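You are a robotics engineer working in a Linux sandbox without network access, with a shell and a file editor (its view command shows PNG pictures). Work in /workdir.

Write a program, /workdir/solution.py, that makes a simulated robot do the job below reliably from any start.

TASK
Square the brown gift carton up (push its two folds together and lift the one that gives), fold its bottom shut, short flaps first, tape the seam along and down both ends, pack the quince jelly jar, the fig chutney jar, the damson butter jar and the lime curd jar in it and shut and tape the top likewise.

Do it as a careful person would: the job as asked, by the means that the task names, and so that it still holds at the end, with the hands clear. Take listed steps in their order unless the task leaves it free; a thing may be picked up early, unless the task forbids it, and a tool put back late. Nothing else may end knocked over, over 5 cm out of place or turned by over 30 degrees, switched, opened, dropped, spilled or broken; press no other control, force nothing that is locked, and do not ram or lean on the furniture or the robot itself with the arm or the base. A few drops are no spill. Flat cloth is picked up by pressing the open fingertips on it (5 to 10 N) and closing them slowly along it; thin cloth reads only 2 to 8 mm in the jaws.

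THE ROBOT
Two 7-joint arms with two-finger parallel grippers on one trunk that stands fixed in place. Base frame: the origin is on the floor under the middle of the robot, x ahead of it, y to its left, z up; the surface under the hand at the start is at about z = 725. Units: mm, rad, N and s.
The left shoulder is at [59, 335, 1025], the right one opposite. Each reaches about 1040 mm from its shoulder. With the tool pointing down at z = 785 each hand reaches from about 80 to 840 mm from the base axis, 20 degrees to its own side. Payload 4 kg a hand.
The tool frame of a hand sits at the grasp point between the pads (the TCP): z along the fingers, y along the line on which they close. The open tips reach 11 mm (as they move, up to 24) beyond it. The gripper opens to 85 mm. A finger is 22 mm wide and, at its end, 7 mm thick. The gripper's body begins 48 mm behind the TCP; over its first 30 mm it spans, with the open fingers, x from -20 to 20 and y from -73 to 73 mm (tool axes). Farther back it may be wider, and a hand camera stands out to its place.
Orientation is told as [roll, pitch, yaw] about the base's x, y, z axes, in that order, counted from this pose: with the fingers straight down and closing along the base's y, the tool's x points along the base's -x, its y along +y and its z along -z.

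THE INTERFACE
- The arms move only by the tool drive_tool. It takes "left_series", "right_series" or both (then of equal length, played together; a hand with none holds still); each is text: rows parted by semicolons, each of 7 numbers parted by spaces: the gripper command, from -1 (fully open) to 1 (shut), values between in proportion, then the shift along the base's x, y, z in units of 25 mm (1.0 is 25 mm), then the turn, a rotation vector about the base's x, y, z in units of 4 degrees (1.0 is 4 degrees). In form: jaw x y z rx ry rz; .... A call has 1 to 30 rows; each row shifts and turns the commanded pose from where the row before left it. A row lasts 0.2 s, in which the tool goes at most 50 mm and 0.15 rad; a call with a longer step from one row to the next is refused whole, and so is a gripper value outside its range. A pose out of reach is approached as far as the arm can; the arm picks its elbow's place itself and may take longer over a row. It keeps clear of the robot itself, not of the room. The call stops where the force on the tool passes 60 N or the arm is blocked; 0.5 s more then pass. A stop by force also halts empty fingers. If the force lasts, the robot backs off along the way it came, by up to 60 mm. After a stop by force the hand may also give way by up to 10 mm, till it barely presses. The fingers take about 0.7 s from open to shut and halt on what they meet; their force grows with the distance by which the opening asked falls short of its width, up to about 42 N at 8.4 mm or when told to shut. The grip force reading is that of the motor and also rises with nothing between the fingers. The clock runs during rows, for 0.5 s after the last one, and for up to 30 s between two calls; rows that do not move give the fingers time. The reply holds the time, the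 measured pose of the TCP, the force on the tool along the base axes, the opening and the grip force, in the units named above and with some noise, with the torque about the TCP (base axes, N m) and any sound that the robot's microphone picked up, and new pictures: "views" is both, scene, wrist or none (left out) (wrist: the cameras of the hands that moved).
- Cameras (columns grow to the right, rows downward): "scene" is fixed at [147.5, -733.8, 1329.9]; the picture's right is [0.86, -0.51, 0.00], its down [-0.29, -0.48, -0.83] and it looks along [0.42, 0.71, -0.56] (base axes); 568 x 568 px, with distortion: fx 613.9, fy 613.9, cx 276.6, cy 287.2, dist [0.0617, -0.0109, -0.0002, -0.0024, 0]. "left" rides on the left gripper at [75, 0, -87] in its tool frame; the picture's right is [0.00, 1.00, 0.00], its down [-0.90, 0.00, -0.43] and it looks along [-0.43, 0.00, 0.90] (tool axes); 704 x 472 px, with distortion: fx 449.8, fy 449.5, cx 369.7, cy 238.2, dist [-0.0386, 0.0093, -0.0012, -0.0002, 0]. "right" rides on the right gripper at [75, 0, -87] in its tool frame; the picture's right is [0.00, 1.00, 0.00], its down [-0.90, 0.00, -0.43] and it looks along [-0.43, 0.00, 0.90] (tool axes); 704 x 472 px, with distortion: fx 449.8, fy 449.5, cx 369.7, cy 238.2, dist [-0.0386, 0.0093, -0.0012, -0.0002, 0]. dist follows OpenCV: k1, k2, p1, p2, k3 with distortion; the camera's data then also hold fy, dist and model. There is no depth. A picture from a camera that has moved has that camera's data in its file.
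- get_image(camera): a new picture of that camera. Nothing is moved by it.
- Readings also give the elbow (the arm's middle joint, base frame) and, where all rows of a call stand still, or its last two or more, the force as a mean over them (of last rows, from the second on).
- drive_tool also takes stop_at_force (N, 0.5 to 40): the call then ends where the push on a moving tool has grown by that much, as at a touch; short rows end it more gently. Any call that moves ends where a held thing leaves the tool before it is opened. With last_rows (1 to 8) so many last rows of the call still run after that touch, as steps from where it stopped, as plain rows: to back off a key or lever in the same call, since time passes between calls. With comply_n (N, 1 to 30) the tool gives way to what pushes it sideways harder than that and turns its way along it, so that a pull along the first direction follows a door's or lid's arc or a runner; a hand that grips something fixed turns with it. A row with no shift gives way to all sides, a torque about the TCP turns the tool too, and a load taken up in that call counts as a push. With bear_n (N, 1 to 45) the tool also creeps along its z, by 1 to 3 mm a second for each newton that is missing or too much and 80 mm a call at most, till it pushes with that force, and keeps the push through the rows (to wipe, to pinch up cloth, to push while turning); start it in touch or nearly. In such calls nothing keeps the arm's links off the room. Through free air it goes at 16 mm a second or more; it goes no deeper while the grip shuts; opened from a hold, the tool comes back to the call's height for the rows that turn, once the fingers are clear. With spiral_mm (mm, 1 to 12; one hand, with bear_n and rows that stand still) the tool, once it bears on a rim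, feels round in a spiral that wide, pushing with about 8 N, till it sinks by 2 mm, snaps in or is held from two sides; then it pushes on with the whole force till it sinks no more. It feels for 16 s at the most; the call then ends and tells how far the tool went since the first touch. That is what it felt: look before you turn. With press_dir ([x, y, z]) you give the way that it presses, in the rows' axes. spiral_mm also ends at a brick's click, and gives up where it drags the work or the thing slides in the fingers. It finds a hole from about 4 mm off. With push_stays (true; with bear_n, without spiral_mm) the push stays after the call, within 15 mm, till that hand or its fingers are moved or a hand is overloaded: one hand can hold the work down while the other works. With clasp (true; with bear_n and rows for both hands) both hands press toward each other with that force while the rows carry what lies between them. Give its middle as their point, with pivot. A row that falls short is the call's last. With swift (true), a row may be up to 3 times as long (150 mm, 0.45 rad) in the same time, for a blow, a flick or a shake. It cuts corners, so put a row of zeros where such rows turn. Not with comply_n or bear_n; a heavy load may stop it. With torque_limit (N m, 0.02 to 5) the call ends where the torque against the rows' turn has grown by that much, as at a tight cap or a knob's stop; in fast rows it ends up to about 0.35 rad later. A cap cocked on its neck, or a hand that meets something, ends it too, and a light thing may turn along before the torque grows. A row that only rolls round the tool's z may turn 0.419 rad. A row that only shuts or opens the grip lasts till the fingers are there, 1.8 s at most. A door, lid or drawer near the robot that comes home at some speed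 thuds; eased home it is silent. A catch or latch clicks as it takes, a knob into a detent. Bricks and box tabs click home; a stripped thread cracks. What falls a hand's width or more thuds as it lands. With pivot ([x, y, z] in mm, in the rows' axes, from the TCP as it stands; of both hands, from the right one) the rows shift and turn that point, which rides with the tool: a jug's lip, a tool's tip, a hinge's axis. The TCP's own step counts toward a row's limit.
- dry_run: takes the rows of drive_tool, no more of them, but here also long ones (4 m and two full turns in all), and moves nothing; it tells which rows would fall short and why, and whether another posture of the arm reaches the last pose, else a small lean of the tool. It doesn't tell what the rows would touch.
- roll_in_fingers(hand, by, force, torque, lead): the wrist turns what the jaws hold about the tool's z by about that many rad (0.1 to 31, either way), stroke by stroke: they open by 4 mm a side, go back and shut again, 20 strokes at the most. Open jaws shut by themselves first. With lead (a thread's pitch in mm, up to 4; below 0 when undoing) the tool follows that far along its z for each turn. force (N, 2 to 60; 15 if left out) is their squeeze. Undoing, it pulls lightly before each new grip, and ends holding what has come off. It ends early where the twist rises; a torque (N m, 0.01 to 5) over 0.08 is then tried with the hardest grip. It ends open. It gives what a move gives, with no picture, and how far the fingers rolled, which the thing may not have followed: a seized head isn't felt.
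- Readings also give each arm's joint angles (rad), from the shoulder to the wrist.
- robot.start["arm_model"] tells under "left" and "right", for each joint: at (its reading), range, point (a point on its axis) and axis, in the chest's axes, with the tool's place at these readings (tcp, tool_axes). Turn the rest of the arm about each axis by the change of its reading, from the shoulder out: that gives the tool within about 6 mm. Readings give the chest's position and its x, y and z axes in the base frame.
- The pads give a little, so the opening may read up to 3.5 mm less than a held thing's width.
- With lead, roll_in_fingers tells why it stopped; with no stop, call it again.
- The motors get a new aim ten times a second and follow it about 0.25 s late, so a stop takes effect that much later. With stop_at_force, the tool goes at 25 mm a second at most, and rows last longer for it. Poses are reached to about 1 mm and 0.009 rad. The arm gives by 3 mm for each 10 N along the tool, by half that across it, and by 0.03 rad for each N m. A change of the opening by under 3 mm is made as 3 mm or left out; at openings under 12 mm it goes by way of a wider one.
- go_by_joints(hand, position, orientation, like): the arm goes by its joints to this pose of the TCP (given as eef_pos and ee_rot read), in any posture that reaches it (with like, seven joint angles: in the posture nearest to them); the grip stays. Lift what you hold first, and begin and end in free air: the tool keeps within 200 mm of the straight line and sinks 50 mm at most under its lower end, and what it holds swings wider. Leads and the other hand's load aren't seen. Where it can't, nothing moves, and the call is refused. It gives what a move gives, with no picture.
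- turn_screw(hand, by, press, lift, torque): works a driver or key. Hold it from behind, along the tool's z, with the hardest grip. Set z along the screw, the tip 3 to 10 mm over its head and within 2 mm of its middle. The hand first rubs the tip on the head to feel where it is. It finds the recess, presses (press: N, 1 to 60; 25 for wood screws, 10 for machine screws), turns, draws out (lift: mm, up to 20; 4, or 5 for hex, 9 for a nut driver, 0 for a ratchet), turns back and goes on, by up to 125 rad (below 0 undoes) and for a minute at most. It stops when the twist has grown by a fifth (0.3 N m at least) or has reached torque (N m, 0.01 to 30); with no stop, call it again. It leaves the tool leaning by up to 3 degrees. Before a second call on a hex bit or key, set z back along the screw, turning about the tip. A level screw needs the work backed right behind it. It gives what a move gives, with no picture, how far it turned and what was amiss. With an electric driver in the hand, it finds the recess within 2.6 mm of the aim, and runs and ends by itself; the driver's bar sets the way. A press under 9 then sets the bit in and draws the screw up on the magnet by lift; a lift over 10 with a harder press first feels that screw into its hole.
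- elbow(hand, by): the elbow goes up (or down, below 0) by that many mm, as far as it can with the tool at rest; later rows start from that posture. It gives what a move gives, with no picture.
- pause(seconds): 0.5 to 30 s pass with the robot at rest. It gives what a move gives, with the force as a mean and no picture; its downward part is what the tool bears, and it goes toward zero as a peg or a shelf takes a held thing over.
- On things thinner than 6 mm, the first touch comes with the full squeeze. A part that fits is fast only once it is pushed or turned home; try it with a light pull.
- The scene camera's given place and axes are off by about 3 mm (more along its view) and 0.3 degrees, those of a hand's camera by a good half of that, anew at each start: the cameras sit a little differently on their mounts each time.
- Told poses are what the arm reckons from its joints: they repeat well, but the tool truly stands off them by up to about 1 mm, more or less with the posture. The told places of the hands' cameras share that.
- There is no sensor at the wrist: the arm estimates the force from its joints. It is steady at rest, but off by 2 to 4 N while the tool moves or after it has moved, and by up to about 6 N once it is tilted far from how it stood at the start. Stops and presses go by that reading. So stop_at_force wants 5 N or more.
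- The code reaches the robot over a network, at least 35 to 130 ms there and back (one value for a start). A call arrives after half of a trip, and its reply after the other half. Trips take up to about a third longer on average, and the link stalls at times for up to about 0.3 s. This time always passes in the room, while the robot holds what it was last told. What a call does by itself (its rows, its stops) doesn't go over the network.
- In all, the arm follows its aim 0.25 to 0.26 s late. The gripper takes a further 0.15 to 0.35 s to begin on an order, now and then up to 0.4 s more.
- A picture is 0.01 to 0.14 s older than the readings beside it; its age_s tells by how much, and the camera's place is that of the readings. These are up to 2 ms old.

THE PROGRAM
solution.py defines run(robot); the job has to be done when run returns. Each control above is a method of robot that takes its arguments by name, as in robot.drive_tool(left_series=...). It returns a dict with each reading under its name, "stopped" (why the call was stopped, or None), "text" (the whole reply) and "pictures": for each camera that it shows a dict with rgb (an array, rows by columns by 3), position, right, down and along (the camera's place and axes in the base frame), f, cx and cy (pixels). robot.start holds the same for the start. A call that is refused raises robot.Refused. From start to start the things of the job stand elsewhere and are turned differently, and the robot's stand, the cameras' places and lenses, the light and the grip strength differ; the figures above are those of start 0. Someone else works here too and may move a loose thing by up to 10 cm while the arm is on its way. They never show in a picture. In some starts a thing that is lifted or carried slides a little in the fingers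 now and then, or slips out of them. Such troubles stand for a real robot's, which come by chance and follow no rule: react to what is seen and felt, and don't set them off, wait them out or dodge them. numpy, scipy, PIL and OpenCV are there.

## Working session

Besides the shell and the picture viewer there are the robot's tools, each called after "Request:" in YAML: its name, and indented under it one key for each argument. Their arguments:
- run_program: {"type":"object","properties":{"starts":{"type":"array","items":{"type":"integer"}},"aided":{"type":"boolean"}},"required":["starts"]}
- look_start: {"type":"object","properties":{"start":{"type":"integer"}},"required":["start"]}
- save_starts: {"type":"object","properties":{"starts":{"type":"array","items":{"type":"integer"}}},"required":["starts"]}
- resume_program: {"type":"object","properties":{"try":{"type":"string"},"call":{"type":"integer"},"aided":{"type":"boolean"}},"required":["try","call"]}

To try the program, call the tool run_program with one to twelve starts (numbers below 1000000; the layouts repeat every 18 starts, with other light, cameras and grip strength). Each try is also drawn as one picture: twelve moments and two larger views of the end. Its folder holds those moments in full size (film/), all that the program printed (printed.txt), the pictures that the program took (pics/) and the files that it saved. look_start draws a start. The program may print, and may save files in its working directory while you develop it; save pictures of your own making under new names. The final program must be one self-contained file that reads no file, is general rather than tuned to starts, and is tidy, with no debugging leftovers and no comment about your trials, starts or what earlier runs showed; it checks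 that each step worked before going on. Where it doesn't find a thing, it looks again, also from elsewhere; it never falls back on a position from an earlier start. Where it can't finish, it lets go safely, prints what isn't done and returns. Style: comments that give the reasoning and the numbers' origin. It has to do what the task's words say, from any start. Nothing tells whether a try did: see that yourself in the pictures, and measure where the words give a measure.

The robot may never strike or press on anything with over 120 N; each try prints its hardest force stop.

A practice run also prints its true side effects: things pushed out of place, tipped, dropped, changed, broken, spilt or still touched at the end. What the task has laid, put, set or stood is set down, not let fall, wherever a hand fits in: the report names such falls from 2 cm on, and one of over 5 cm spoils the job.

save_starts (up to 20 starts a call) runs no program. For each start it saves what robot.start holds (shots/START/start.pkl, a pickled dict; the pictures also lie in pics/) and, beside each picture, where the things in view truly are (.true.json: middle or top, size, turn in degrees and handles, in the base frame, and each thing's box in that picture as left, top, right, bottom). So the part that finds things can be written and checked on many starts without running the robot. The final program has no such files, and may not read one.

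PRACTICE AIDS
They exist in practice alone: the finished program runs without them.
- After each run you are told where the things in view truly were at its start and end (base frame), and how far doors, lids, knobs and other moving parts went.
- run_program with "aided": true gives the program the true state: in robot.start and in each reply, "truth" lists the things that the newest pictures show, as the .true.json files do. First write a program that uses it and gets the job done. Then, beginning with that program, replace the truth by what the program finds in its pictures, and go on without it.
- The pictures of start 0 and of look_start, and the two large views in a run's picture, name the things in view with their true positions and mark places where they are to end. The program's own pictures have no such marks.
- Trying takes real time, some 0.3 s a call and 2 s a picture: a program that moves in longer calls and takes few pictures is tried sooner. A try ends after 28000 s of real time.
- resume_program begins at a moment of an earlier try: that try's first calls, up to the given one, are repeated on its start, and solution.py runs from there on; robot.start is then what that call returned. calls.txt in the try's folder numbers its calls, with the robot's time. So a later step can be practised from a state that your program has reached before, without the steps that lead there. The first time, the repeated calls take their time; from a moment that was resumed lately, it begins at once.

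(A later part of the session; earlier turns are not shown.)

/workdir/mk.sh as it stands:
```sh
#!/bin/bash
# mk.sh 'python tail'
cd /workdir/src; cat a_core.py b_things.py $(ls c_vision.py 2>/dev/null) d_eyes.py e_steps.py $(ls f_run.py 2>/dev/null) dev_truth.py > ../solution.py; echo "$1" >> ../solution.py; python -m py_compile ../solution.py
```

```bash
cd /workdir; sed -n 330,640p src/e_steps.py; ls runs | tail -20; cat dev/ds.py dev/ed.py
```

```text
    # ---- shutting an end

    def shut(self, end):
        box = self.box_at_station(end)
        if box.stage not in (AJAR, CLOSED):
            self.stages = STAGES
            self.fold(end)
        elif self.eyes.is_taped(box):
            if self.gun_place:  # the gun fell on its way back
                self.take_gun()
                self.put_gun_back()
            return
        else:
            self.arms.rest("right", -180)
            self.arms.go("left", shifted(astride(box, 85), 120 * UP), shifted(astride(box, 85), 50 * UP), rest=1)
            unloaded = self.arms.force("left")[2]
            self.arms.go("left", astride(box, 85), step=5, rest=1)
            self.hold_seam(unloaded)
        self.stages = [AJAR, CLOSED]
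        self.carton = self.eyes.held_box(box, end)
        self.take_gun()
        self.roll_tape()
        self.put_gun_back()
        if not self.eyes.is_taped(self.look_at_box(end, left=90)):
            raise Trouble("the tape does not run all the way")

    def hold_seam(self, unloaded):
        """The flaps' springs take up to 9 N; the rest keeps the box from sliding under the gun."""
        if self.arms.press("left", 13, depth=21, unloaded=unloaded) < 8:
            raise Trouble("the left hand does not feel the long flaps")

    def fold(self, end):
        """Fold the short flaps, then the long ones. The left hand ends holding the seam shut."""
        arms, box = self.arms, self.carton
        arms.rest("right", -180)

        def short_flap(side, angle, lift=0):
            axes = turn(EY, -10 * side) @ yawed(90 * side - 90)
            return shifted(on_flap(box, -side * EX, 0, angle, axes), lift * UP)

        # Held 15 degrees past flat for a while, they stay more than half shut.
        arms.both(short_flap, [(-22, 80), (-22, -3)])
        arms.both(short_flap, [(angle, -3) for angle in range(0, 106, 15)], step=12)
        arms.wait(6)
        arms.both(short_flap, [(80,), (60,), (40, 10)], step=15)

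        # The left hand's open fingers keep both down while the right long flap comes over.
        start = -55 if end == "top" else -25  # outside of the long flaps, which packing has spread
        slant = leaning(-1, 28, 90)
        right_flap = [on_flap(box, -EY, 35 * EX, angle, slant) for angle in (*range(start, 85, 12), 91)]
        outside = box.axes @ vec(0, -20, 0)
        arms.go("right", (box.at(60, -20, 125), box.axes @ leaning(-1, 15, 180)),
                (box.at(60, -170, 150), None), shifted(right_flap[0], outside + 80 * UP),
                shifted(right_flap[0], outside))
        keep = [box.waypoint((0, 32, height), leaning(1, 15, 270), tip(1, OPEN), OPEN) for height in (116, 56, -12)]
        arms.go("left", (box.at(-60, 20, 125), box.axes @ leaning(1, 15, 0)),
                (box.at(-30, 70, 140), box.axes @ leaning(1, 15, 90), OPEN),
                (None, box.axes @ leaning(1, 15, 180)), *keep[:2])
        arms.go("left", keep[2], step=10)
        unloaded = arms.force("right")[2]
        arms.go("right", *right_flap, step=8, rest=1)
        # Folding the last flap takes some 5 N sideways, which only this press holds the box against.
        if arms.press("right", 19, depth=16, unloaded=unloaded) < 12:
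            raise Trouble("the right hand does not feel its long flap")

        arms.withdraw("left", 110)
        over = shifted(astride(box, start, 76), box.axes @ vec(0, 10, 0))
        arms.go("left", (box.at(-60, 160, 130), box.axes @ yawed(180), 76), (None, box.axes @ yawed(90)),
                (None, over[1]), shifted(over, 70 * UP), over, rest=1)
        unloaded = arms.force("left")[2]
        arms.go("left", *(astride(box, angle) for angle in (*range(start // 2, 80, 14), 85)), step=12, rest=1)
        self.hold_seam(unloaded)
        arms.withdraw("right", 110)
        arms.go("right", (box.at(110, -150, 190), None), (None, yawed(-180)))

    def take_gun(self):
        """Take the gun by its handle, roll it upright, and lift it."""
        arms = self.arms
        for _ in range(3):
            arms.rest("right", -180)
            gun = self.gun = self.eyes.gun(self.eyes.gun(self.gun.origin).origin, height=980)
            take = (*holding_gun(vec(0, 0, 0), gun.origin, gun.axes), 50)
            arms.go("right", shifted(take, 60 * UP))
            if not arms.go("right", take, stop_at_force=15) and 19 < arms.grip("right", SHUT) < 26:
                break
            arms.grip("right", 50)
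            arms.shift("right", 100 * UP)
        else:
            raise Trouble("the right hand misses the gun's handle")
        # The gun still lies flat, so whatever this first picture shows is the camera's own error.
        self.no_slide = self.eyes.slide()
        self.gun_place, self.hold = self.gun_place or gun, HOLD
        arms.go("right", *(rolled_up(gun, share) for share in np.linspace(0, 1, 11)[1:]),
                *gun_route(gun), swing=0.08, carrying=["right"])
        self.put_down = self.put_gun_back

    def check_hold(self):
        slide = self.eyes.slide() - self.no_slide
        if abs(slide[0]) > 25 or abs(slide[2]) > 12:
            raise Trouble("the gun has slid too far in the fingers")
        self.hold = slid(*slide)

    def put_gun_back(self):
        arms, gun = self.arms, self.gun_place
        self.put_down = None
        if arms.width("right") < 15:  # it has fallen out
            return
        route = gun_route(gun)
        if arms.aim["right"][0][1] > route[-1][0][1] + 20:  # at the carton: lift off it first
            arms.go("right", (at_height(arms.aim["right"][0], self.carton.origin[2] + 242), None), carrying=["right"])
            arms.withdraw("left", 100)
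            arms.go("right", (vec(450, -400, 1130), route[-1][1]), swing=0.1, carrying=["right"])
        hold = self.hold._replace(axes=HOLD.axes)  # the table takes the sag out again
        arms.go("right", *route[::-1], swing=0.1, carrying=["right"])
        for _ in range(2):
            # A heel that meets the table early tells how far the gun has slid out of the hand.
            down = rolled_up(gun, 1, hold)
            arms.go("right", shifted(down, 60 * UP), swing=0.1, carrying=["right"])
            arms.go("right", shifted(down, 6 * UP), stop_at_force=8, carrying=["right"])
            early = arms.pose("right")[0][2] - down[0][2]
            if early < 9:
                break
            hold = hold._replace(point=hold.point - EX * min(early / sin(25), 85))
        arms.go("right", *(rolled_up(gun, share, hold) for share in np.linspace(1, 0, 11)), step=12, swing=0.08)
        arms.grip("right", 50)
        arms.shift("right", 200 * UP)
        self.gun, self.gun_place = gun, None

    def roll_tape(self):
        """Up the far wall, along the seam, down the near wall, and cut."""
        arms = self.arms
        top = Frame(self.carton.at(0, 0, BOARD / 2), self.carton.yaw)

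        def roller(x, z, pitch):
            return holding_gun(ROLLER, top.at(x, 0, z), top.axes @ turn(EY, pitch) @ turn(EX, 90), self.hold)

        def roll(*stages, step=5):
            arms.go("right", *(roller(*stage) for stage in stages), step=step, rest=1, carrying=["right"])

        self.check_hold()
        start = roller(130, 60, 100)
        arms.go("right", shifted(start, -100 * EY), start, carrying=["right"])
        self.check_hold()
        arms.go("right", roller(130, -43, 104), roller(122, -43, 104), step=20, rest=2, carrying=["right"])
        # The tape takes from about 3 N on, which is 0.6 N m at the end of the gun.
        unloaded, weight, firm, sink = arms.torque("right")[1], arms.force("right")[2], 0, 0
        for x in range(113, 91, -3):
            roll((x, -43, 104))
            firm += unloaded - arms.torque("right")[1] > 0.6
            if unloaded - arms.torque("right")[1] > 0.95 or firm == 3:
                break
        for z in (-30, -18, -6):
            roll((x, z, 104), step=4)
        roll((104, -3, 102), (109, 2, 102), (108, 9, 102), (101, 14, 100), (93, 14, 95), (91, 10, 90), step=4)

        def along_seam(*stages):
            """The roller sinks or rises, within a few mm, so as to bear with 6 to 14 N."""
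            nonlocal sink
            for x, z, pitch in stages:
                roll((x, z - sink, pitch), step=6)
                while arms.force("right")[2] - weight < 6 and sink < 7:
                    sink += 1.2
                    roll((x, z - sink, pitch))
                sink -= 1.2 * (arms.force("right")[2] - weight > 14)

        along_seam(*((x, 9, 90) for x in (91, 70, 48, 25)))

        # The tape now holds the seam, and the left hand makes way by moving to the box's edge.
        aside = top.waypoint((-65, 50, 1), leaning(1, 40, 0), vec(0, 7, 24), SHUT)
        arms.go("left", (arms.aim["left"][0] + 60 * UP, None), shifted(aside, vec(0, 20, 56)), aside, rest=1)
        arms.press("left", 12, depth=18, unloaded=arms.force("left")[2])

        along_seam((0, 8.5, 75), (-25, 7, 60), (-50, 5.5, 50), (-75, 5.5, 35), (-90, 5, 20))
        # Pressed against the corner the level gun would wedge, so it goes round it through the air.
        roll((-97, 7, 20), (-104, 12, 20), (-113, 8, 20), (-116, -2, 20), (-116, -10, 20), step=4)

        def push():
            """The roller is 0.1 m below the hand, so the torque tells of the push as the force does."""
            return (arms.torque("right")[1] / 0.1 - arms.force("right")[0]) / 2

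        x, unloaded = -113, push()
        for z in (-10, -25, -38):
            roll((x, z, 20))
            while push() - unloaded < 6 and x < -96:
                x += 1.5
                roll((x, z, 20))
        # Tipped forward, the gun sets its blade on the tape.
        arms.sounds.clear()
        roll((-125, -38, 20), (-125, -35, 40), (-120, -28, 55), (-120, -28, 70), step=8)
        for x in np.arange(x - 15, x, 3):
            if "snap" in arms.sounds:
                break
            roll((x, -28, 70), step=3)
        roll((-135, -25, 70), step=15)

    # ---- turning over and packing

    def clasp_box(self):
        """Take the long walls between both hands' fingertips, near the box's centre of weight."""
        arms, box = self.arms, self.carton
        held = Frame(box.at(0, 0, -CLASP_DEPTH), box.yaw)
        arms.both(clasp, [(Frame(held.at(0, 0, 200), box.yaw), 0, 45, -80), (held, 0, 45, -60), (held, 0, 45, -8)],
                  rest=1)
        unloaded = arms.force("left")[1] - arms.force("right")[1]
        arms.both(clasp, [(held, 0, 45)], step=4, rest=1)
        if arms.force("left")[1] - arms.force("right")[1] - unloaded < 8:
            raise Trouble("the hands do not feel the box between them")
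        return held

    def turn_over(self):
        """Roll the box end over end between both hands."""
        arms = self.arms
        if self.turned:
            with suppress(Trouble):  # it may have come to stand on its bottom after all
                return self.look_at_box("top", detours=())
        self.stages = [CLOSED]
        box = self.look_at_box("bottom", left=90)
        self.rest(90, -90)
        start = self.clasp_box()
        self.turned, self.stages = True, [UPRIGHT]
        lifted, aloft = Frame(start.at(0, 0, 70), box.yaw), Frame((480, -150, 950), 0)
        over, down = (Frame(self.station + (CLASP_DEPTH + 1 + lift) * UP, 0) for lift in (72, 0))
        shares = np.linspace(0, 1, 8)[1:]
        arms.both(clasp, [(lifted, 0, 45)] + [(between(lifted, aloft, t), 0, 45 * (1 - t)) for t in shares], step=15)
        arms.both(clasp, [(aloft, roll, 0) for roll in range(10, 181, 10)], swing=0.1)
        arms.both(clasp, [(between(aloft, over, t), 180, -55 * t) for t in shares], step=15)
        arms.both(clasp, [(down, 180, -55)], step=8)
        arms.both(clasp, [(down, 180, -55, -20), (Frame(down.at(0, 0, 220), 0), 180, -55, -35)])
        self.carton = down
        self.look_at_box("top", left=90)

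    def spread_flaps(self):
        """Bend the long top flaps outward, so that a hand fits in."""
        arms = self.arms
        box = self.box_at_station("top", left=270)
        arms.rest("right", -270)

        def inside(side, angle, radius, lift=0):
            point = (0, side * (HALF_WIDTH + radius * sin(angle) - BOARD / 2 * cos(angle)),
                     radius * cos(angle) + BOARD / 2 * sin(angle) + lift)
            return box.waypoint(point, leaning(side, 30, 270 * side), tip(1, 50), 50)

        # Held at 68 degrees for a while, they spring back to about half of that.
        self.stages = [UPRIGHT, SPREAD]
        arms.both(inside, [(-20, 58, 90), (-20, 58)])
        arms.both(inside, [(angle, 55) for angle in (0, 20, 35, 50, 68)], step=10)
        arms.wait(4)
        arms.both(inside, [(45, 56), (20, 58), (0, 60, 10), (0, 60, 120)], step=15)
        if max(self.look_at_box("top", left=270).flaps[1::2]) > -22:
            raise Trouble("the long flaps do not stay spread")

    def is_packed(self, name):
        """True if the jar stands in the carton, as the last view of the carton shows it."""
        jar = find_jar(self.eyes.view, name)
        return bool(jar) and np.all(np.abs((jar.origin - self.carton.origin) @ self.carton.axes)[:2]
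                                    < (HALF_LENGTH - 20, HALF_WIDTH - 20))

    def pack(self, name):
        arms = self.arms
        x, y, yaw = PACKING[name]
        box = self.box_at_station("top", left=yaw)
        if self.is_packed(name):
            return
        arms.rest("right", -90)
        yaw += box.yaw
        jar = self.eyes.jar(name, self.tray.jars.get(name, self.tray.origin), yaw)
        # The hand leans toward its camera, away from the flap behind it.
        axes = turn(UP, yaw) @ turn(EY, -8) @ DOWN
        take = at_height(jar.origin, LID_HEIGHT - 13)
        arms.go("left", (take + 50 * UP, axes, 72))
        if arms.go("left", (take, axes), stop_at_force=12) or not 46 < arms.grip("left", 45) < 53:
            raise Trouble(f"the left hand missed the {name} jar")

        def set_down(place):
            """Feeling for the last 25 mm, in case the jar has slid down in the fingers."""
            arms.go("left", (place + 70 * UP, axes), (place + 25 * UP, axes), carrying=["left"])
            arms.go("left", (place - 8 * UP, axes), stop_at_force=8)
            self.put_down = None
            arms.grip("left", 62)
            arms.go("left", (place + 60 * UP, axes))

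        def put_back():
            if arms.width("left") > 46:
                arms.go("left", (at_height(arms.aim["left"][0], 990), None), (at_height(take, 990), axes))
                set_down(take)

        self.put_down = put_back
        place = at_height(box.at(x, y), take[2] + BOARD)
        over = (at_height(box.origin, 990), turn(EX, -10) @ axes)
        arms.go("left", (at_height(take, 990), None), over, (at_height((box.origin + place) / 2, 900), axes),
                carrying=["left"])
        set_down(place)
        arms.go("left", over)
        self.look_at_box("top", left=yaw - box.yaw)
        if not self.is_packed(name):
            raise Trouble(f"the {name} jar does not stand in the carton")

051_start21
051_start30
051_start36
051_start58
052_start2
053_start2
053_start36
054_start21
055_start0
055_start2
055_start3
056_start25
056_start26
056_start27
056_start28
056_start29
056_start31
056_start32
056_start34
056_start35
import pickle,glob,cv2,numpy as np,sys,os
def load(f):
    n,a,k,v=pickle.load(open(f,'rb')); v['rgb']=cv2.imdecode(v['rgb'],1)[:,:,::-1].copy(); return n,a,k,v
def looks(name,pat='runs/*/look_*.pkl'):
    for f in sorted(glob.glob(pat)):
        n,a,k,v=pickle.load(open(f,'rb'))
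        if n==name: v['rgb']=cv2.imdecode(v['rgb'],1)[:,:,::-1].copy(); yield f[5:-4].replace('_start','s').replace('/look',''),a,k,v
def mont(ims,out,cols,sc=1.0):
    L=[]
    for t,im in ims:
        im=cv2.resize(np.ascontiguousarray(im[:,:,::-1]),None,fx=sc,fy=sc,interpolation=cv2.INTER_AREA if sc<1 else cv2.INTER_CUBIC); cv2.putText(im,t,(4,14),0,0.45,(0,0,0),3); cv2.putText(im,t,(4,14),0,0.45,(0,255,255),1); L.append(im)
    H=max(i.shape[0] for i in L); W=max(i.shape[1] for i in L); M=np.zeros(((len(L)+cols-1)//cols*H,cols*W,3),np.uint8)
    for k,i in enumerate(L): M[k//cols*H:k//cols*H+i.shape[0],k%cols*W:k%cols*W+i.shape[1]]=i
    cv2.imwrite(out,M)
class F:
    def __init__(s,f): s.f='/workdir/src/'+f; s.s=open(s.f).read()
    def __call__(s,a,b):
        assert s.s.count(a)==1,(s.s.count(a),a); s.s=s.s.replace(a,b); open(s.f,'w').write(s.s); return s
    def between(s,a,b,new):
        i=s.s.index(a); j=s.s.index(b,i) if b else len(s.s); s.s=s.s[:i]+new+s.s[j:]; open(s.f,'w').write(s.s); return s
```

```bash
cd /workdir; ls runs/055_start2 | head -80; sed -n '/^\[33[0-9]\]/,$p' runs/055_start2/log.txt | cut -c1-220 | head -60; cat runs/055_start2/printed.txt | tail
```

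```text
calls.txt
film
film.png
joints.txt
log.txt
look_01.pkl
look_02.pkl
look_03.pkl
look_04.pkl
look_05.pkl
look_06.pkl
look_07.pkl
look_08.pkl
look_09.pkl
look_10.pkl
look_11.pkl
look_12.pkl
look_13.pkl
look_14.pkl
look_15.pkl
look_16.pkl
look_17.pkl
look_18.pkl
look_19.pkl
look_20.pkl
look_21.pkl
look_22.pkl
look_23.pkl
look_24.pkl
look_25.pkl
look_26.pkl
look_27.pkl
look_28.pkl
look_29.pkl
look_30.pkl
look_31.pkl
look_32.pkl
look_33.pkl
look_34.pkl
look_35.pkl
look_36.pkl
look_37.pkl
look_38.pkl
look_39.pkl
look_40.pkl
look_41.pkl
look_42.pkl
look_43.pkl
look_44.pkl
look_45.pkl
look_46.pkl
look_47.pkl
look_48.pkl
look_49.pkl
look_50.pkl
look_51.pkl
look_52.pkl
look_53.pkl
look_54.pkl
look_55.pkl
look_56.pkl
look_57.pkl
look_58.pkl
look_59.pkl
pics
printed.txt
solution.py
[330] 801 rest:800 L(450,150,1080) F-2,2,-1 w62.0 R*(480,-430,1080) F-2,1,1 w85.2 Ty-0.28
[331] 802 rest:801 L*(450,150,1081) F-1,2,-1 w62.0 R(480,-430,1080) F-2,1,1 w85.2 Ty-0.29
[332] 811 rest:801 L*(450,150,1080) F-1,1,-0 w62.0 R(480,-430,1080) F-2,1,1 w85.2 Ty-0.26
[333] 813 look_at_box:1025 L(450,150,1080) F-1,1,-0 w62.0 R*(470,-231,1092) F-1,1,1 w85.2 Ty-0.31
#37 find_box top [470.9, -201.1, 823.0] -0.1  ([0.37, 0.22, 0.93, 0.93, 0.38, 0.37, 0.46, 0.37, 0.38, 0.28, 0.58, 0.46, 0.32, 0.22, 0.28, 0.33], [-3, 0, -37, 0, -38]) ERR [1.9, -1.1, 0.0] -0.1
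#37 find_jar lime curd None 0.0 true [364.0, 64.0, 791.0] 0.0 
[334] 819 pack:1274 L(450,150,1080) F-1,1,-1 w62.0 R*(480,-431,1080) F-2,1,1 w85.2 Ty-0.43
[335] 820 pack:1274 L(450,150,1080) F-1,1,-1 w62.0 R*(480,-430,1080) F-2,1,-1 w85.2 Ty-0.36
[336] 822 pack:1276 L*(364,62,887) F-0,3,-0 w85.2 R(480,-431,1080) F-2,1,-1 w85.2 Ty-0.41
#38 find_jar lime curd [363.9, 63.2, 791.0] -2.9  0.96 ERR [-0.1, -0.8, 0.0] -2.9
[337] 824 pack:1280 L*(364,63,830) F0,-0,-1 w75.2 R(480,-430,1080) F-2,1,-1 w85.2 Ty-0.38
[338] 826 pack:1281 L*(364,63,786) F-1,1,-1 w75.2 R(480,-430,1080) F-2,1,-1 w85.2 Ty-0.39
[339] 828 pack:1281 L*(363,63,786) F-1,1,-1 w50.0 R(480,-430,1080) F-2,1,-1 w85.2 Ty-0.39
[340] 830 pack:1300 L*(363,63,924) F-0,1,-2 w45.2 R(480,-430,1080) F-2,0,-1 w85.2 Ty-0.38 stopped in row 5 (left hand): the held thing left the tool; the commanded pose is now the measured one
== ('let_go', None) 340
[341] 832 let_go:811 L*(363,63,924) F0,1,-2 w60.0 R(480,-430,1080) F-2,0,-1 w85.2 Ty-0.38
[342] 833 let_go:813 L*(370,63,974) F0,2,-1 w60.0 R(480,-430,1080) F-2,0,-1 w85.2 Ty-0.38
[343] 834 let_go:814 L*(370,63,1040) F0,1,-2 w60.0 R(480,-430,1080) F-2,0,-1 w85.2 Ty-0.36
[344] 835 let_go:811 L(370,63,1040) F-0,1,-2 w60.0 R*(480,-430,1080) F-2,0,-1 w85.2 Ty-0.37
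== ('pack', 'lime curd') 344
[345] 836 rest:800 L(370,63,1040) F-0,1,-2 w60.0 R*(480,-430,1080) F-2,0,-1 w85.2 Ty-0.39
[346] 837 rest:800 L(370,63,1040) F-0,1,-2 w60.0 R*(480,-430,1080) F-2,0,-1 w85.2 Ty-0.38
[347] 839 rest:801 L*(450,151,1080) F-1,0,-2 w60.0 R(480,-430,1080) F-2,0,-1 w85.2 Ty-0.37
[348] 840 rest:801 L*(451,149,1080) F-1,1,-2 w60.0 R(480,-430,1080) F-2,0,-1 w85.2 Ty-0.38
[349] 842 look_at_box:1025 L(451,149,1080) F-1,2,-1 w60.0 R*(471,-232,1092) F-2,0,2 w85.2 Ty-0.62
#39 find_box top [470.6, -200.9, 823.0] -0.1  ([0.38, 0.23, 0.93, 0.92, 0.39, 0.38, 0.34, 0.38, 0.43, 0.31, 0.6, 0.48, 0.39, 0.22, 0.34, 0.37], [-3, 0, -37, 0, -38]) ERR [1.6, -0.7, 0.0] -0.1
#39 find_jar lime curd None 0.0 true [499.0, -89.0, 791.0] 0.0 
[350] 848 pack:1274 L(451,149,1080) F-1,2,-1 w60.0 R*(481,-428,1080) F-1,1,1 w85.2 Ty-0.41
[351] 850 pack:1274 L(451,149,1080) F-1,2,-1 w60.0 R*(480,-430,1080) F-2,1,0 w85.2 Ty-0.22
[352] 852 pack:1276 L*(365,62,887) F1,3,1 w85.2 R(480,-430,1080) F-1,2,-0 w85.2 Ty-0.3
#40 find_jar lime curd None 0.0 true [499.0, -89.0, 791.0] 0.0 
[353] 854 pack:1276 L*(365,63,1088) F-0,1,-0 w85.2 R(480,-430,1080) F-1,2,-0 w85.2 Ty-0.32
#41 find_jar lime curd None 0.0 true [499.0, -89.0, 791.0] 0.0 
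[354] 855 pack:1276 L*(295,-7,1088) F-1,1,-3 w85.2 R(480,-430,1080) F-2,2,0 w85.2 Ty-0.26
#42 find_jar lime curd None 0.0 true [499.0, -89.0, 791.0] 0.0 
[355] 857 pack:1276 L*(426,133,1088) F-1,2,-1 w85.2 R(480,-430,1080) F-2,2,0 w85.2 Ty-0.36
#43 find_jar lime curd None 0.23 true [499.0, -89.0, 791.0] 0.0 
[356] 860 pack:1276 L*(426,-27,1059) F0,1,-1 w85.2 R(480,-430,1080) F-2,2,0 w85.2 Ty-0.35
#44 find_jar lime curd None 0.17 true [499.0, -89.0, 791.0] 0.0 
[357] 862 pack:1276 L*(295,134,1058) F-0,0,-1 w85.2 R(480,-430,1080) F-2,1,0 w85.2 Ty-0.32
#45 find_jar lime curd None 0.0 true [499.0, -89.0, 791.0] 0.0 
== ('let_go', None) 357
[358] 864 let_go:811 L*(295,134,1058) F-0,0,-1 w85.2 R(480,-430,1080) F-2,1,0 w85.2 Ty-0.35
[359] 865 let_go:811 L(295,134,1058) F-0,0,-1 w85.2 R*(480,-430,1080) F-2,1,0 w85.2 Ty-0.33
== ('pack', 'lime curd') 359
[360] 866 rest:800 L(295,134,1058) F-0,-0,-1 w85.2 R*(480,-430,1080) F-2,1,0 w85.2 Ty-0.32
[361] 867 rest:800 L(295,134,1058) F-0,0,-1 w85.2 R*(480,-430,1080) F-2,1,0 w85.2 Ty-0.34
[362] 869 rest:801 L*(448,150,1080) F-1,1,-2 w85.2 R(480,-430,1080) F-2,0,0 w85.2 Ty-0.19
[363] 870 rest:801 L*(449,150,1081) F-2,1,-1 w85.2 R(480,-430,1080) F-2,0,0 w85.2 Ty-0.19
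[364] 872 look_at_box:1025 L(449,150,1080) F-2,1,-1 w85.2 R*(470,-232,1093) F-2,0,1 w85.2 Ty-0.46
#46 find_box top [470.8, -201.4, 823.0] -0.1  ([0.36, 0.21, 0.93, 0.92, 0.39, 0.39, 0.46, 0.37, 0.37, 0.26, 0.53, 0.47, 0.36, 0.22, 0.35, 0.34], [-3, 0, -37, 0, -38]) ERR [1.8, -1.1, 0.0] -0.1
#46 find_jar lime curd None 0.0 true [499.0, -89.0, 791.0] 0.0 
[365] 878 pack:1274 L(449,150,1080) F-2,1,-1 w85.2 R*(480,-429,1080) F-1,1,1 w85.2 Ty-0.32
[366] 880 pack:1274 L(449,150,1081) F-2,1,-0 w85.2 R*(480,-430,1080) F0,0,1 w85.2 Ty-0.02
[367] 883 pack:1276 L*(367,62,888) F0,2,-1 w85.2 R(480,-430,1080) F0,0,0 w85.2 Ty-0.08
#47 find_jar lime curd None 0.0 true [499.0, -89.0, 791.0] 0.0 
[368] 885 pack:1276 L*(366,62,1087) F1,1,-1 w85.2 R(480,-430,1080) F0,0,0 w85.2 Ty-0.11
#48 find_jar lime curd None 0.0 true [499.0, -89.0, 791.0] 0.0 
[369] 887 pack:1276 L*(297,-8,1088) F1,2,-1 w85.2 R(480,-430,1080) F0,0,0 w85.2 Ty-0.11
#49 find_jar lime curd None 0.0 true [499.0, -89.0, 791.0] 0.0 
pack the lime curd jar: what was carried left the hand
pack the lime curd jar: the lime curd jar is not to be seen
pack the lime curd jar: the lime curd jar is not to be seen
pack the lime curd jar: the lime curd jar is not to be seen
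Not done: pack the lime curd jar; shut and tape the top
```

```bash
cd /workdir; grep -l "left the tool" runs/05[0-6]*/log.txt; for f in runs/05[0-6]*/printed.txt; do echo "$f: $(head -c 400 $f | tr '\n' '|')"; done; cat dev/kin1.py | head -60
```

```text
runs/055_start2/log.txt
runs/056_start25/log.txt
runs/056_start27/log.txt
runs/056_start34/log.txt
runs/050_start2/printed.txt: clock: 902.5|left_eef_pos: [450.8, 149.8, 1080.2]|left_ee_rot: [0.001, 0.004, 1.569]|left_force: [-0.1, 1.4, -1.6]|left_wrist_torque: [-0.06, -0.03, -0.25]|left_grip_width: 0.0|left_grip_force: 20.9|left_joint angles: [-0.162, 0.415, -0.909, 1.388, 0.323, 1.492, 0.843]|left_elbow: [222.0, 364.2, 1412.0]|right_eef_pos: [630.1, -196.4, 966.2]|right_ee_rot: [0.0, 0.0, -3.14]|right_force: [-1.0, -0.2,
runs/051_start15/printed.txt: survey [] call 0 t 0.0|line_up [] call 8 t 23.5|push_folds [] call 34 t 68.9|stand_up [] call 54 t 108.4|fold ['bottom'] call 78 t 164.8|tape ['bottom'] call 116 t 269.6|turn_over [] call 186 t 424.4|spread_flaps [] call 194 t 449.1|pack ['quince jelly', 0, -37, 270] call 205 t 494.1|pack ['fig chutney', 0, 37, 90] call 220 t 533.1|pack ['damson butter', 46, 0, 0] call 235 t 570.2|pack ['lime curd
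runs/051_start2/printed.txt: survey [] call 0 t 0.0|line_up [] call 7 t 23.2|push_folds [] call 50 t 101.8|stand_up [] call 69 t 139.7|fold ['bottom'] call 93 t 197.3|tape ['bottom'] call 133 t 303.2|turn_over [] call 204 t 462.3|spread_flaps [] call 212 t 487.1|pack ['quince jelly', 0, -37, 270] call 223 t 530.4|pack ['fig chutney', 0, 37, 90] call 238 t 571.5|pack ['damson butter', 46, 0, 0] call 253 t 610.0|pack ['lime cur
runs/051_start21/printed.txt: survey [] call 0 t 0.0|line_up [] call 8 t 26.1|push_folds [] call 53 t 101.3|TROUBLE neither fold gives|
runs/051_start30/printed.txt: survey [] call 0 t 0.0|line_up [] call 7 t 24.8|push_folds [] call 34 t 69.2|stand_up [] call 54 t 108.4|fold ['bottom'] call 78 t 163.7|tape ['bottom'] call 118 t 267.0|turn_over [] call 188 t 422.3|spread_flaps [] call 196 t 447.0|pack ['quince jelly', 0, -37, 270] call 207 t 491.5|pack ['fig chutney', 0, 37, 90] call 222 t 530.4|pack ['damson butter', 46, 0, 0] call 237 t 566.8|pack ['lime curd
runs/051_start36/printed.txt: survey [] call 0 t 0.0|line_up [] call 6 t 22.6|push_folds [] call 32 t 66.8|stand_up [] call 53 t 106.5|fold ['bottom'] call 77 t 162.8|tape ['bottom'] call 118 t 267.3|turn_over [] call 189 t 422.4|spread_flaps [] call 197 t 448.8|pack ['quince jelly', 0, -37, 270] call 208 t 491.9|pack ['fig chutney', 0, 37, 90] call 223 t 531.6|pack ['damson butter', 46, 0, 0] call 238 t 567.2|pack ['lime curd
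runs/051_start58/printed.txt: survey [] call 0 t 0.0|line_up [] call 8 t 24.0|push_folds [] call 34 t 69.3|stand_up [] call 55 t 108.5|fold ['bottom'] call 79 t 163.7|tape ['bottom'] call 118 t 269.0|turn_over [] call 188 t 420.1|spread_flaps [] call 196 t 445.6|pack ['quince jelly', 0, -37, 270] call 207 t 488.0|pack ['fig chutney', 0, 37, 90] call 222 t 526.1|pack ['damson butter', 46, 0, 0] call 237 t 562.6|pack ['lime curd
runs/052_start2/printed.txt: {'name': 'red tape gun', 'centre': [664.0, -193.0, 904.0], 'size': [307.0, 125.0, 58.0], 'yaw': 155.0, 'tilt': 96, 'foot_top_z': [738.0, 1071.0], 'handles': [[670.0, -204.0, 999.0]]}|(110, -41, 104) [0. 2. 5.] [-0.2  -0.12 -0.49] 22.8 []|(106, -41, 104) [-0.  2.  6.] [-0.3  -0.1  -0.61] 23.2 []|(103, -41, 104) [0. 2. 8.] [-0.36 -0.18 -0.65] 23.6 []|(100, -41, 104) [ 1.  2. 10.] [-0.13 -0.3  -0.59]
runs/053_start2/printed.txt: 25.9 | c[-1, -1, 0] sag 0.1 | c[0, -1, -2] sag 1.3 | c[0, 0, -2] sag 2.0 | c[1, -1, -3] sag 2.8 | c[1, -1, -4] sag 3.4|26.3 | c[0, -1, 0] sag 0.1 | c[0, -1, -1] sag 1.0 | c[1, -1, -3] sag 2.3 | c[1, 0, -3] sag 2.6 | c[2, -1, -3] sag 3.0|26.0 | c[-1, 0, 1] sag 0.3 | c[-1, -1, 0] sag 1.0 | c[-1, -1, -3] sag 1.4 | c[0, -1, -3] sag 1.6 | c[3, -2, -4] sag 3.2|
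runs/053_start36/printed.txt: 29.6 | c[1, 0, 0] sag 0.1 | c[1, 0, -2] sag 0.9 | c[1, -1, -3] sag 2.3 | c[2, -1, -5] sag 3.8 | c[2, 0, -5] sag 4.0|29.3 | c[0, -1, 0] sag -0.1 | c[0, -1, -1] sag 1.2 | c[0, -1, -2] sag 1.8 | c[1, -1, -4] sag 2.8 | c[0, -1, -3] sag 2.6|29.7 | c[1, -1, 1] sag -0.1 | c[0, -1, 0] sag 0.3 | c[1, -1, -1] sag 1.9 | c[2, 0, -2] sag 2.0 | c[1, -1, -2] sag 2.6|
runs/054_start21/printed.txt: 24 [  4.6 348.5  24.2] [ 0.3 26.9  4.2] [ -0.5 -24.3   1.3] {1: np.float64(-0.4006085558506811), -1: np.float64(-0.2922529602984696)} {1: np.float64(3.099391444149319), -1: np.float64(5.107747039701531)}|28 [  6.4 348.2  24.4] [ 0.  32.1  5.5] [ -1.2 -29.8   2.1] {1: np.float64(-0.4006085558506811), -1: np.float64(-0.2922529602984696)} {1: np.float64(3.099391444149319), -1: np.float64(5.1077470397
runs/055_start0/printed.txt: shut and tape the bottom: the tape does not run all the way|The carton is packed, shut and taped.|
runs/055_start2/printed.txt: pack the lime curd jar: what was carried left the hand|pack the lime curd jar: the lime curd jar is not to be seen|pack the lime curd jar: the lime curd jar is not to be seen|pack the lime curd jar: the lime curd jar is not to be seen|Not done: pack the lime curd jar; shut and tape the top|
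runs/055_start3/printed.txt: The carton is packed, shut and taped.|
runs/056_start25/printed.txt: The carton is packed, shut and taped.|
runs/056_start26/printed.txt: The carton is packed, shut and taped.|
runs/056_start27/printed.txt: shut and tape the bottom: what was carried left the hand|pack the quince jelly jar: the quince jelly jar is not to be seen|The carton is packed, shut and taped.|
runs/056_start28/printed.txt: find the tray and the tape gun: the right hand did not get to its aim|find the tray and the tape gun: the right hand did not get to its aim|The carton is packed, shut and taped.|
runs/056_start29/printed.txt: The carton is packed, shut and taped.|
runs/056_start31/printed.txt: square the carton up: a finger came down on something beside the fold|square the carton up: a finger came down on something beside the fold|square the carton up: a finger came down on something beside the fold|shut and tape the bottom: the right hand did not get to its aim|shut and tape the bottom: the right hand did not get to its aim|shut and tape the bottom: the right hand did not get to its ai
runs/056_start32/printed.txt: find the tray and the tape gun: the right hand did not get to its aim|find the tray and the tape gun: the right hand did not get to its aim|find the tray and the tape gun: the right hand did not get to its aim|find the tray and the tape gun: the right hand did not get to its aim|Not done: find the tray and the tape gun; square the carton up; stand it bottom up; shut and tape the bottom; turn the c
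runs/056_start34/printed.txt: shut and tape the bottom: the gun is not in the hand as it should be|shut and tape the bottom: the tape gun is not to be seen|shut and tape the bottom: the tape gun is not to be seen|shut and tape the bottom: what was carried left the hand|Not done: shut and tape the bottom; turn the carton over; spread its top flaps; pack the quince jelly jar; pack the fig chutney jar; pack the damson butter jar;
runs/056_start35/printed.txt: find the tray and the tape gun: the right hand did not get to its aim|find the tray and the tape gun: the right hand did not get to its aim|find the tray and the tape gun: the right hand did not get to its aim|find the tray and the tape gun: the right hand did not get to its aim|Not done: find the tray and the tape gun; square the carton up; stand it bottom up; shut and tape the bottom; turn the c
exec(open('/workdir/dev/lib0.py').read()); exec(open('/workdir/dev/kin0.py').read())
np.set_printoptions(precision=2,suppress=True,linewidth=200)
S0=pickle.load(open('/workdir/shots/0/start.pkl','rb')); K={h:Kin(S0,h) for h in('left','right')}
def swivel(k,q,sg):
    _,_,P,_=k.fk(q); s,e,w=P[1],P[3],P[5]; n=unit(w-s); up=unit(Z-n*n[2]); out=np.cross(up,n)*sg
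    return np.degrees(np.arctan2((e-s)@out,(e-s)@up))
def iks(h,p,R,sw,q0=None):
    from scipy.optimize import least_squares
    k=K[h]; sg=1 if h=='left' else -1
    def f(q):
        pp,RR,P,X=k.fk(q); return np.r_[(p-pp)/300,cv2.Rodrigues(R@RR.T)[0].ravel(),np.radians((swivel(k,q,sg)-sw+180)%360-180)]
    best=None
    for d5 in(0,1.5,-1.5,3):
      for d7 in(0,-2.5):
        q=k.at.copy() if q0 is None else q0.copy(); q[4]+=d5; q[6]+=d7
        r=least_squares(f,q,method='lm',max_nfev=400); q=(r.x+np.pi)%(2*np.pi)-np.pi
        if r.cost<1e-6 and q[3]>0:
            if q[1]<0: q[0]+=np.pi; q[1]*=-1; q[2]+=np.pi
            if q[5]<0: q[4]+=np.pi; q[5]*=-1; q[6]+=np.pi
            return (q+np.pi)%(2*np.pi)-np.pi
    return None
def table(h,items,sws=(0,30,60,90)):
    for n,(p,R) in items:
        out=[]
        for sw in sws:
            q=iks(h,p,R,sw); out.append('-'*20 if q is None else ' '.join(f'{np.degrees(x):4.0f}' for x in q[3:]))
        print(f'{n:18s}',' | '.join(out),'  W',np.round(p-R[:,2]*310))
def follow(h,q,W,tag=''):
    k=K[h]; p,R,_,_=k.fk(q); Q=[q]; bad=0
    for w in W:
        p1=p if w[0] is None else w[0]; R1=R if w[1] is None else w[1]
        dr=Rot.from_matrix(R1@R.T).as_rotvec(); n=int(max(1,np.linalg.norm(p1-p)/30,np.linalg.norm(dr)/0.12))
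        for i in range(1,n+1):
            q,ok=k.ik(p+(p1-p)*i/n,rv(dr*i/n)@R,q,mg=0); Q.append(q); bad+=not ok
        p,R=p1,R1
    Q=np.degrees(Q); sg=1 if h=='left' else -1
    print(f"{tag:14s} {'BAD%d'%bad if bad else 'ok'} sw {swivel(k,np.radians(Q[0]),sg):.0f}->{swivel(k,q,sg):.0f} q2max {Q[:,1].max():.0f} q4 {Q[:,3].min():.0f}..{Q[:,3].max():.0f} q5 {Q[:,4].min():.0f}..{Q[:,4].max():.0f} q6 {Q[:,5].min():.0f}..{Q[:,5].max():.0f} q7 {Q[:,6].min():.0f}..{Q[:,6].max():.0f} elbow {np.round(k.fk(q)[2][3])}")
    return q
RG=Rz(180)@R0
def gunpose(c,al,heading=180):
    G=gunR(al,heading); return (np.asarray(c,float)+G@(GRASP-ROLLER),G@RG)
```

```bash
cd /workdir; cp -r src tmp/src_ctx8a; ./mk.sh ''
```

```text
(no output)
```

Request:
run_program:
  starts: [31,32,34,35,73,76,77,78,66,69]
  aided: true

```text
start 31: the program ran to its end; ended at 1188 s after 495 calls; force stops 0; side effects: pc gun is still touched; picture: runs/057_start31/film.png
truly, at the start (base frame, mm): brown gift carton middle [535.0, -37.0, 727.0], turned -84.0 degrees; quince jelly jar middle [429.0, 274.0, 760.0], turned -110.0 degrees; brown gift carton inside top [493.0, -41.0, 798.0], turned -84.0 degrees; fig chutney jar middle [417.0, 189.0, 760.0], turned -101.0 degrees; damson butter jar middle [518.0, 261.0, 760.0], turned -92.0 degrees; lime curd jar middle [506.0, 176.0, 760.0], turned -83.0 degrees; brown gift carton left bottom flap middle [453.0, -20.0, 733.0], turned to 0.0 degrees (shut 90.0, open 0.0); brown gift carton front bottom flap middle [452.0, -45.0, 727.0], turned to 0.0 degrees (shut 90.0, open 0.0); brown gift carton left wall middle [533.0, -12.0, 733.0], turned to 2.0 degrees (shut 90.0, open 0.0); yellow jar tray middle [468.0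, 225.0, 731.0], turned -98.0 degrees; brown gift carton back bottom flap middle [466.0, -185.0, 736.0], turned to 0.0 degrees (shut 90.0, open 0.0); teal shorts middle [660.0, 513.0, 761.0], its own corners (two of the hem, then the upper outer ends) [[621.0, 465.0, 730.0], [731.0, 485.0, 730.0], [748.0, 462.0, 754.0], [618.0, 422.0, 734.0]], the middle of its top edge [746.0, 505.0, 774.0], 20% lying open; brown gift carton back wall middle [549.0, -176.0, 736.0], turned to 178.0 degrees (shut 90.0, open 0.0); brown gift carton left top flap middle [612.0, -4.0, 733.0], turned to 0.0 degrees (shut 90.0, open 0.0); brown gift carton front top flap middle [618.0, -29.0, 727.0], turned to 0.0 degrees (shut 90.0, open 0.0); shallow washing tub middle [670.0, 515.0, 743.0], turned 0.0 degrees
truly, at the end (base frame, mm): brown gift carton middle [456.0, -226.0, 844.0], turned -1.0 degrees; quince jelly jar middle [429.0, 274.0, 760.0], turned -110.0 degrees; brown gift carton inside top [458.0, -155.0, 886.0], turned -1.0 degrees; fig chutney jar middle [417.0, 189.0, 760.0], turned -101.0 degrees; damson butter jar middle [518.0, 261.0, 760.0], turned -92.0 degrees; lime curd jar middle [506.0, 176.0, 760.0], turned -83.0 degrees; brown gift carton left bottom flap middle [400.0, -155.0, 888.0], turned to 89.9 degrees (shut 90.0, open 0.0); brown gift carton front bottom flap middle [457.0, -191.0, 892.0], turned to 90.2 degrees (shut 90.0, open 0.0); brown gift carton back bottom flap middle [466.0, -119.0, 892.0], turned to 90.2 degrees (shut 90.0, open 0.0); brown gift carton right bottom flap middle [523.0, -155.0, 888.0], turned to 89.9 degrees (shut 90.0, open 0.0); brown gift carton left wall middle [365.0, -152.0, 844.0], turned to 87.2 degrees (shut 90.0, open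 0.0); brown gift carton back wall middle [467.0, -83.0, 844.0], turned to 92.8 degrees (shut 90.0, open 0.0); brown gift carton right wall middle [558.0, -157.0, 844.0], turned to 87.2 degrees (shut 90.0, open 0.0); brown gift carton left top flap middle [365.0, -152.0, 764.0], turned to 0.0 degrees (shut 90.0, open 0.0); red tape gun middle [228.0, -388.0, 755.0], turned -7.0 degrees; brown gift carton front top flap middle [457.0, -225.0, 760.0], turned to 2.0 degrees (shut 90.0, open 0.0)
truly, parts that move: brown gift carton left bottom flap turns from 90 (shut) to 0 (open) degrees: 0 at the start, 0 to 99.7 on the way, 89.9 at the end; brown gift carton front bottom flap turns from 90 (shut) to 0 (open) degrees: 0 at the start, -1.5 to 90.6 on the way, 90.2 at the end; brown gift carton left wall turns from 90 (shut) to 0 (open) degrees: 2 at the start, 2 to 135 on the way, 87.2 at the end; brown gift carton back bottom flap turns from 90 (shut) to 0 (open) degrees: 0 at the start, -3.9 to 90.3 on the way, 90.2 at the end; brown gift carton back wall turns from 90 (shut) to 0 (open) degrees: 178 at the start, 45 to 178 on the way, 92.8 at the end; brown gift carton left top flap turns from 90 (shut) to 0 (open) degrees: 0 at the start, 0 to 0 on the way, 0 at the end; brown gift carton front top flap turns from 90 (shut) to 0 (open) degrees: 0 at the start, 0 to 3.1 on the way, 2 at the end; brown gift carton right wall turns from 90 (shut) to 0 (open) degrees: 2 at the start, 2 to 135 on the way, 87.2 at the end
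square the carton up: a finger came down on something beside the fold
shut and tape the bottom: the tape does not run all the way
shut and tape the bottom: the tape does not run all the way
shut and tape the bottom: the right hand did not get to its aim
shut and tape the bottom: the right hand did not get to its aim
shut and tape the bottom: the right hand did not get to its aim
shut and tape the bottom: the right hand did not get to its aim
Not done: shut and tape the bottom; turn the carton over; spread its top flaps; pack the quince jelly jar; pack the fig chutney jar; pack the damson butter jar; pack the lime curd jar; shut and tape the top

start 32: the program ran to its end; ended at 1082 s after 461 calls; force stops 0; side effects: none; picture: runs/057_start32/film.png
truly, at the start (base frame, mm): brown gift carton middle [498.0, -177.0, 727.0], turned -99.0 degrees; quince jelly jar middle [485.0, 128.0, 760.0], turned -90.0 degrees; brown gift carton inside top [456.0, -171.0, 798.0], turned -99.0 degrees; fig chutney jar middle [503.0, 44.0, 760.0], turned -81.0 degrees; damson butter jar middle [573.0, 147.0, 760.0], turned -72.0 degrees; lime curd jar middle [591.0, 63.0, 760.0], turned -63.0 degrees; yellow jar tray middle [538.0, 95.0, 731.0], turned -78.0 degrees; brown gift carton back wall middle [476.0, -315.0, 736.0], turned to 178.0 degrees (shut 90.0, open 0.0); brown gift carton left wall middle [502.0, -152.0, 733.0], turned to 2.0 degrees (shut 90.0, open 0.0); brown gift carton left top flap middle [581.0, -165.0, 733.0], turned to 0.0 degrees (shut 90.0, open 0.0); brown gift carton back top flap middle [558.0, -329.0, 736.0], turned to 0.0 degrees (shut 90.0, open 0.0); brown gift carton left bottom flap middle [423.0, -140.0,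 733.0], turned to 0.0 degrees (shut 90.0, open 0.0); brown gift carton front top flap middle [581.0, -191.0, 727.0], turned to 0.0 degrees (shut 90.0, open 0.0); brown gift carton back bottom flap middle [393.0, -302.0, 736.0], turned to 0.0 degrees (shut 90.0, open 0.0); brown gift carton front bottom flap middle [415.0, -164.0, 727.0], turned to 0.0 degrees (shut 90.0, open 0.0); teal shorts middle [710.0, 413.0, 761.0], its own corners (two of the hem, then the upper outer ends) [[671.0, 365.0, 730.0], [781.0, 385.0, 730.0], [798.0, 362.0, 754.0], [668.0, 322.0, 734.0]], the middle of its top edge [796.0, 405.0, 774.0], 20% lying open
truly, at the end (base frame, mm): brown gift carton middle [467.0, -271.0, 775.0], turned 180.0 degrees; lime curd jar middle [417.0, -198.0, 763.0], turned -62.0 degrees; brown gift carton front top flap middle [467.0, -235.0, 823.0], turned to 90.3 degrees (shut 90.0, open 0.0); red tape gun middle [516.0, -514.0, 754.0], turned -4.0 degrees; brown gift carton left top flap middle [525.0, -200.0, 819.0], turned to 89.9 degrees (shut 90.0, open 0.0); brown gift carton right top flap middle [402.0, -197.0, 819.0], turned to 89.9 degrees (shut 90.0, open 0.0); yellow jar tray middle [538.0, 95.0, 731.0], turned -78.0 degrees; brown gift carton back top flap middle [460.0, -163.0, 823.0], turned to 90.3 degrees (shut 90.0, open 0.0); brown gift carton left wall middle [560.0, -199.0, 775.0], turned to 87.3 degrees (shut 90.0, open 0.0); brown gift carton right wall middle [367.0, -199.0, 775.0], turned to 87.3 degrees (shut 90.0, open 0.0); brown gift carton back wall middle [460.0, -127.0, 775.0], turned to 92.7 degrees (shut 90.0, open 0.0); brown gift carton back bottom flap middle [460.0, -163.0, 727.0], turned to 90.0 degrees (shut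 90.0, open 0.0)
truly, parts that move: brown gift carton back wall turns from 90 (shut) to 0 (open) degrees: 178 at the start, 45 to 178 on the way, 92.7 at the end; brown gift carton left wall turns from 90 (shut) to 0 (open) degrees: 2 at the start, 2 to 135 on the way, 87.3 at the end; brown gift carton left top flap turns from 90 (shut) to 0 (open) degrees: 0 at the start, 0 to 99.9 on the way, 89.9 at the end; brown gift carton back top flap turns from 90 (shut) to 0 (open) degrees: 0 at the start, -64.5 to 90.3 on the way, 90.3 at the end; brown gift carton left bottom flap turns from 90 (shut) to 0 (open) degrees: 0 at the start, 0 to 98 on the way, 89.7 at the end; brown gift carton front top flap turns from 90 (shut) to 0 (open) degrees: 0 at the start, -66.7 to 90.5 on the way, 90.3 at the end; brown gift carton back bottom flap turns from 90 (shut) to 0 (open) degrees: 0 at the start, -3 to 90.3 on the way, 90 at the end; brown gift carton front bottom flap turns from 90 (shut) to 0 (open) degrees: 0 at the start, -1.5 to 90.6 on the way, 90 at the end
The carton is packed, shut and taped.

start 34: the program ran to its end; ended at 1083 s after 464 calls; force stops 0; side effects: none; picture: runs/057_start34/film.png
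truly, at the start (base frame, mm): brown gift carton middle [530.0, -128.0, 727.0], turned -87.0 degrees; quince jelly jar middle [549.0, 172.0, 760.0], turned -97.0 degrees; brown gift carton inside top [487.0, -130.0, 798.0], turned -87.0 degrees; fig chutney jar middle [556.0, 86.0, 760.0], turned -88.0 degrees; damson butter jar middle [638.0, 180.0, 760.0], turned -79.0 degrees; lime curd jar middle [646.0, 94.0, 760.0], turned -70.0 degrees; brown gift carton back bottom flap middle [452.0, -271.0, 736.0], turned to 0.0 degrees (shut 90.0, open 0.0); brown gift carton back wall middle [536.0, -268.0, 736.0], turned to 178.0 degrees (shut 90.0, open 0.0); brown gift carton back top flap middle [620.0, -264.0, 736.0], turned to 0.0 degrees (shut 90.0, open 0.0); brown gift carton front bottom flap middle [446.0, -131.0, 727.0], turned to 0.0 degrees (shut 90.0, open 0.0); brown gift carton left bottom flap middle [449.0, -106.0, 733.0], turned to 0.0 degrees (shut 90.0, open 0.0); brown gift carton left wall middle [528.0, -103.0, 733.0], turned to 2.0 degrees (shut 90.0, open 0.0); brown gift carton front top flap middle [613.0, -124.0, 727.0], turned to 0.0 degrees (shut 90.0, open 0.0); brown gift carton left top flap middle [608.0, -99.0, 733.0], turned to 0.0 degrees (shut 90.0, open 0.0); red tape gun middle [468.0, -471.0, 754.0], turned 5.0 degrees; yellow jar tray middle [597.0, 133.0, 731.0], turned -85.0 degrees
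truly, at the end (base frame, mm): brown gift carton middle [473.0, -271.0, 775.0], turned -180.0 degrees; lime curd jar middle [424.0, -199.0, 763.0], turned -70.0 degrees; brown gift carton front top flap middle [473.0, -235.0, 823.0], turned to 90.3 degrees (shut 90.0, open 0.0); red tape gun middle [473.0, -470.0, 754.0], turned 6.0 degrees; brown gift carton left top flap middle [531.0, -200.0, 819.0], turned to 90.0 degrees (shut 90.0, open 0.0); brown gift carton right top flap middle [408.0, -197.0, 819.0], turned to 90.0 degrees (shut 90.0, open 0.0); brown gift carton back top flap middle [466.0, -163.0, 823.0], turned to 90.3 degrees (shut 90.0, open 0.0); yellow jar tray middle [597.0, 133.0, 731.0], turned -85.0 degrees; brown gift carton left wall middle [566.0, -199.0, 775.0], turned to 87.3 degrees (shut 90.0, open 0.0); brown gift carton right wall middle [373.0, -199.0, 775.0], turned to 87.3 degrees (shut 90.0, open 0.0); brown gift carton back wall middle [466.0, -127.0, 775.0], turned to 92.7 degrees (shut 90.0, open 0.0); brown gift carton back bottom flap middle [466.0, -163.0, 727.0], turned to 90.0 degrees (shut 90.0, open 0.0)
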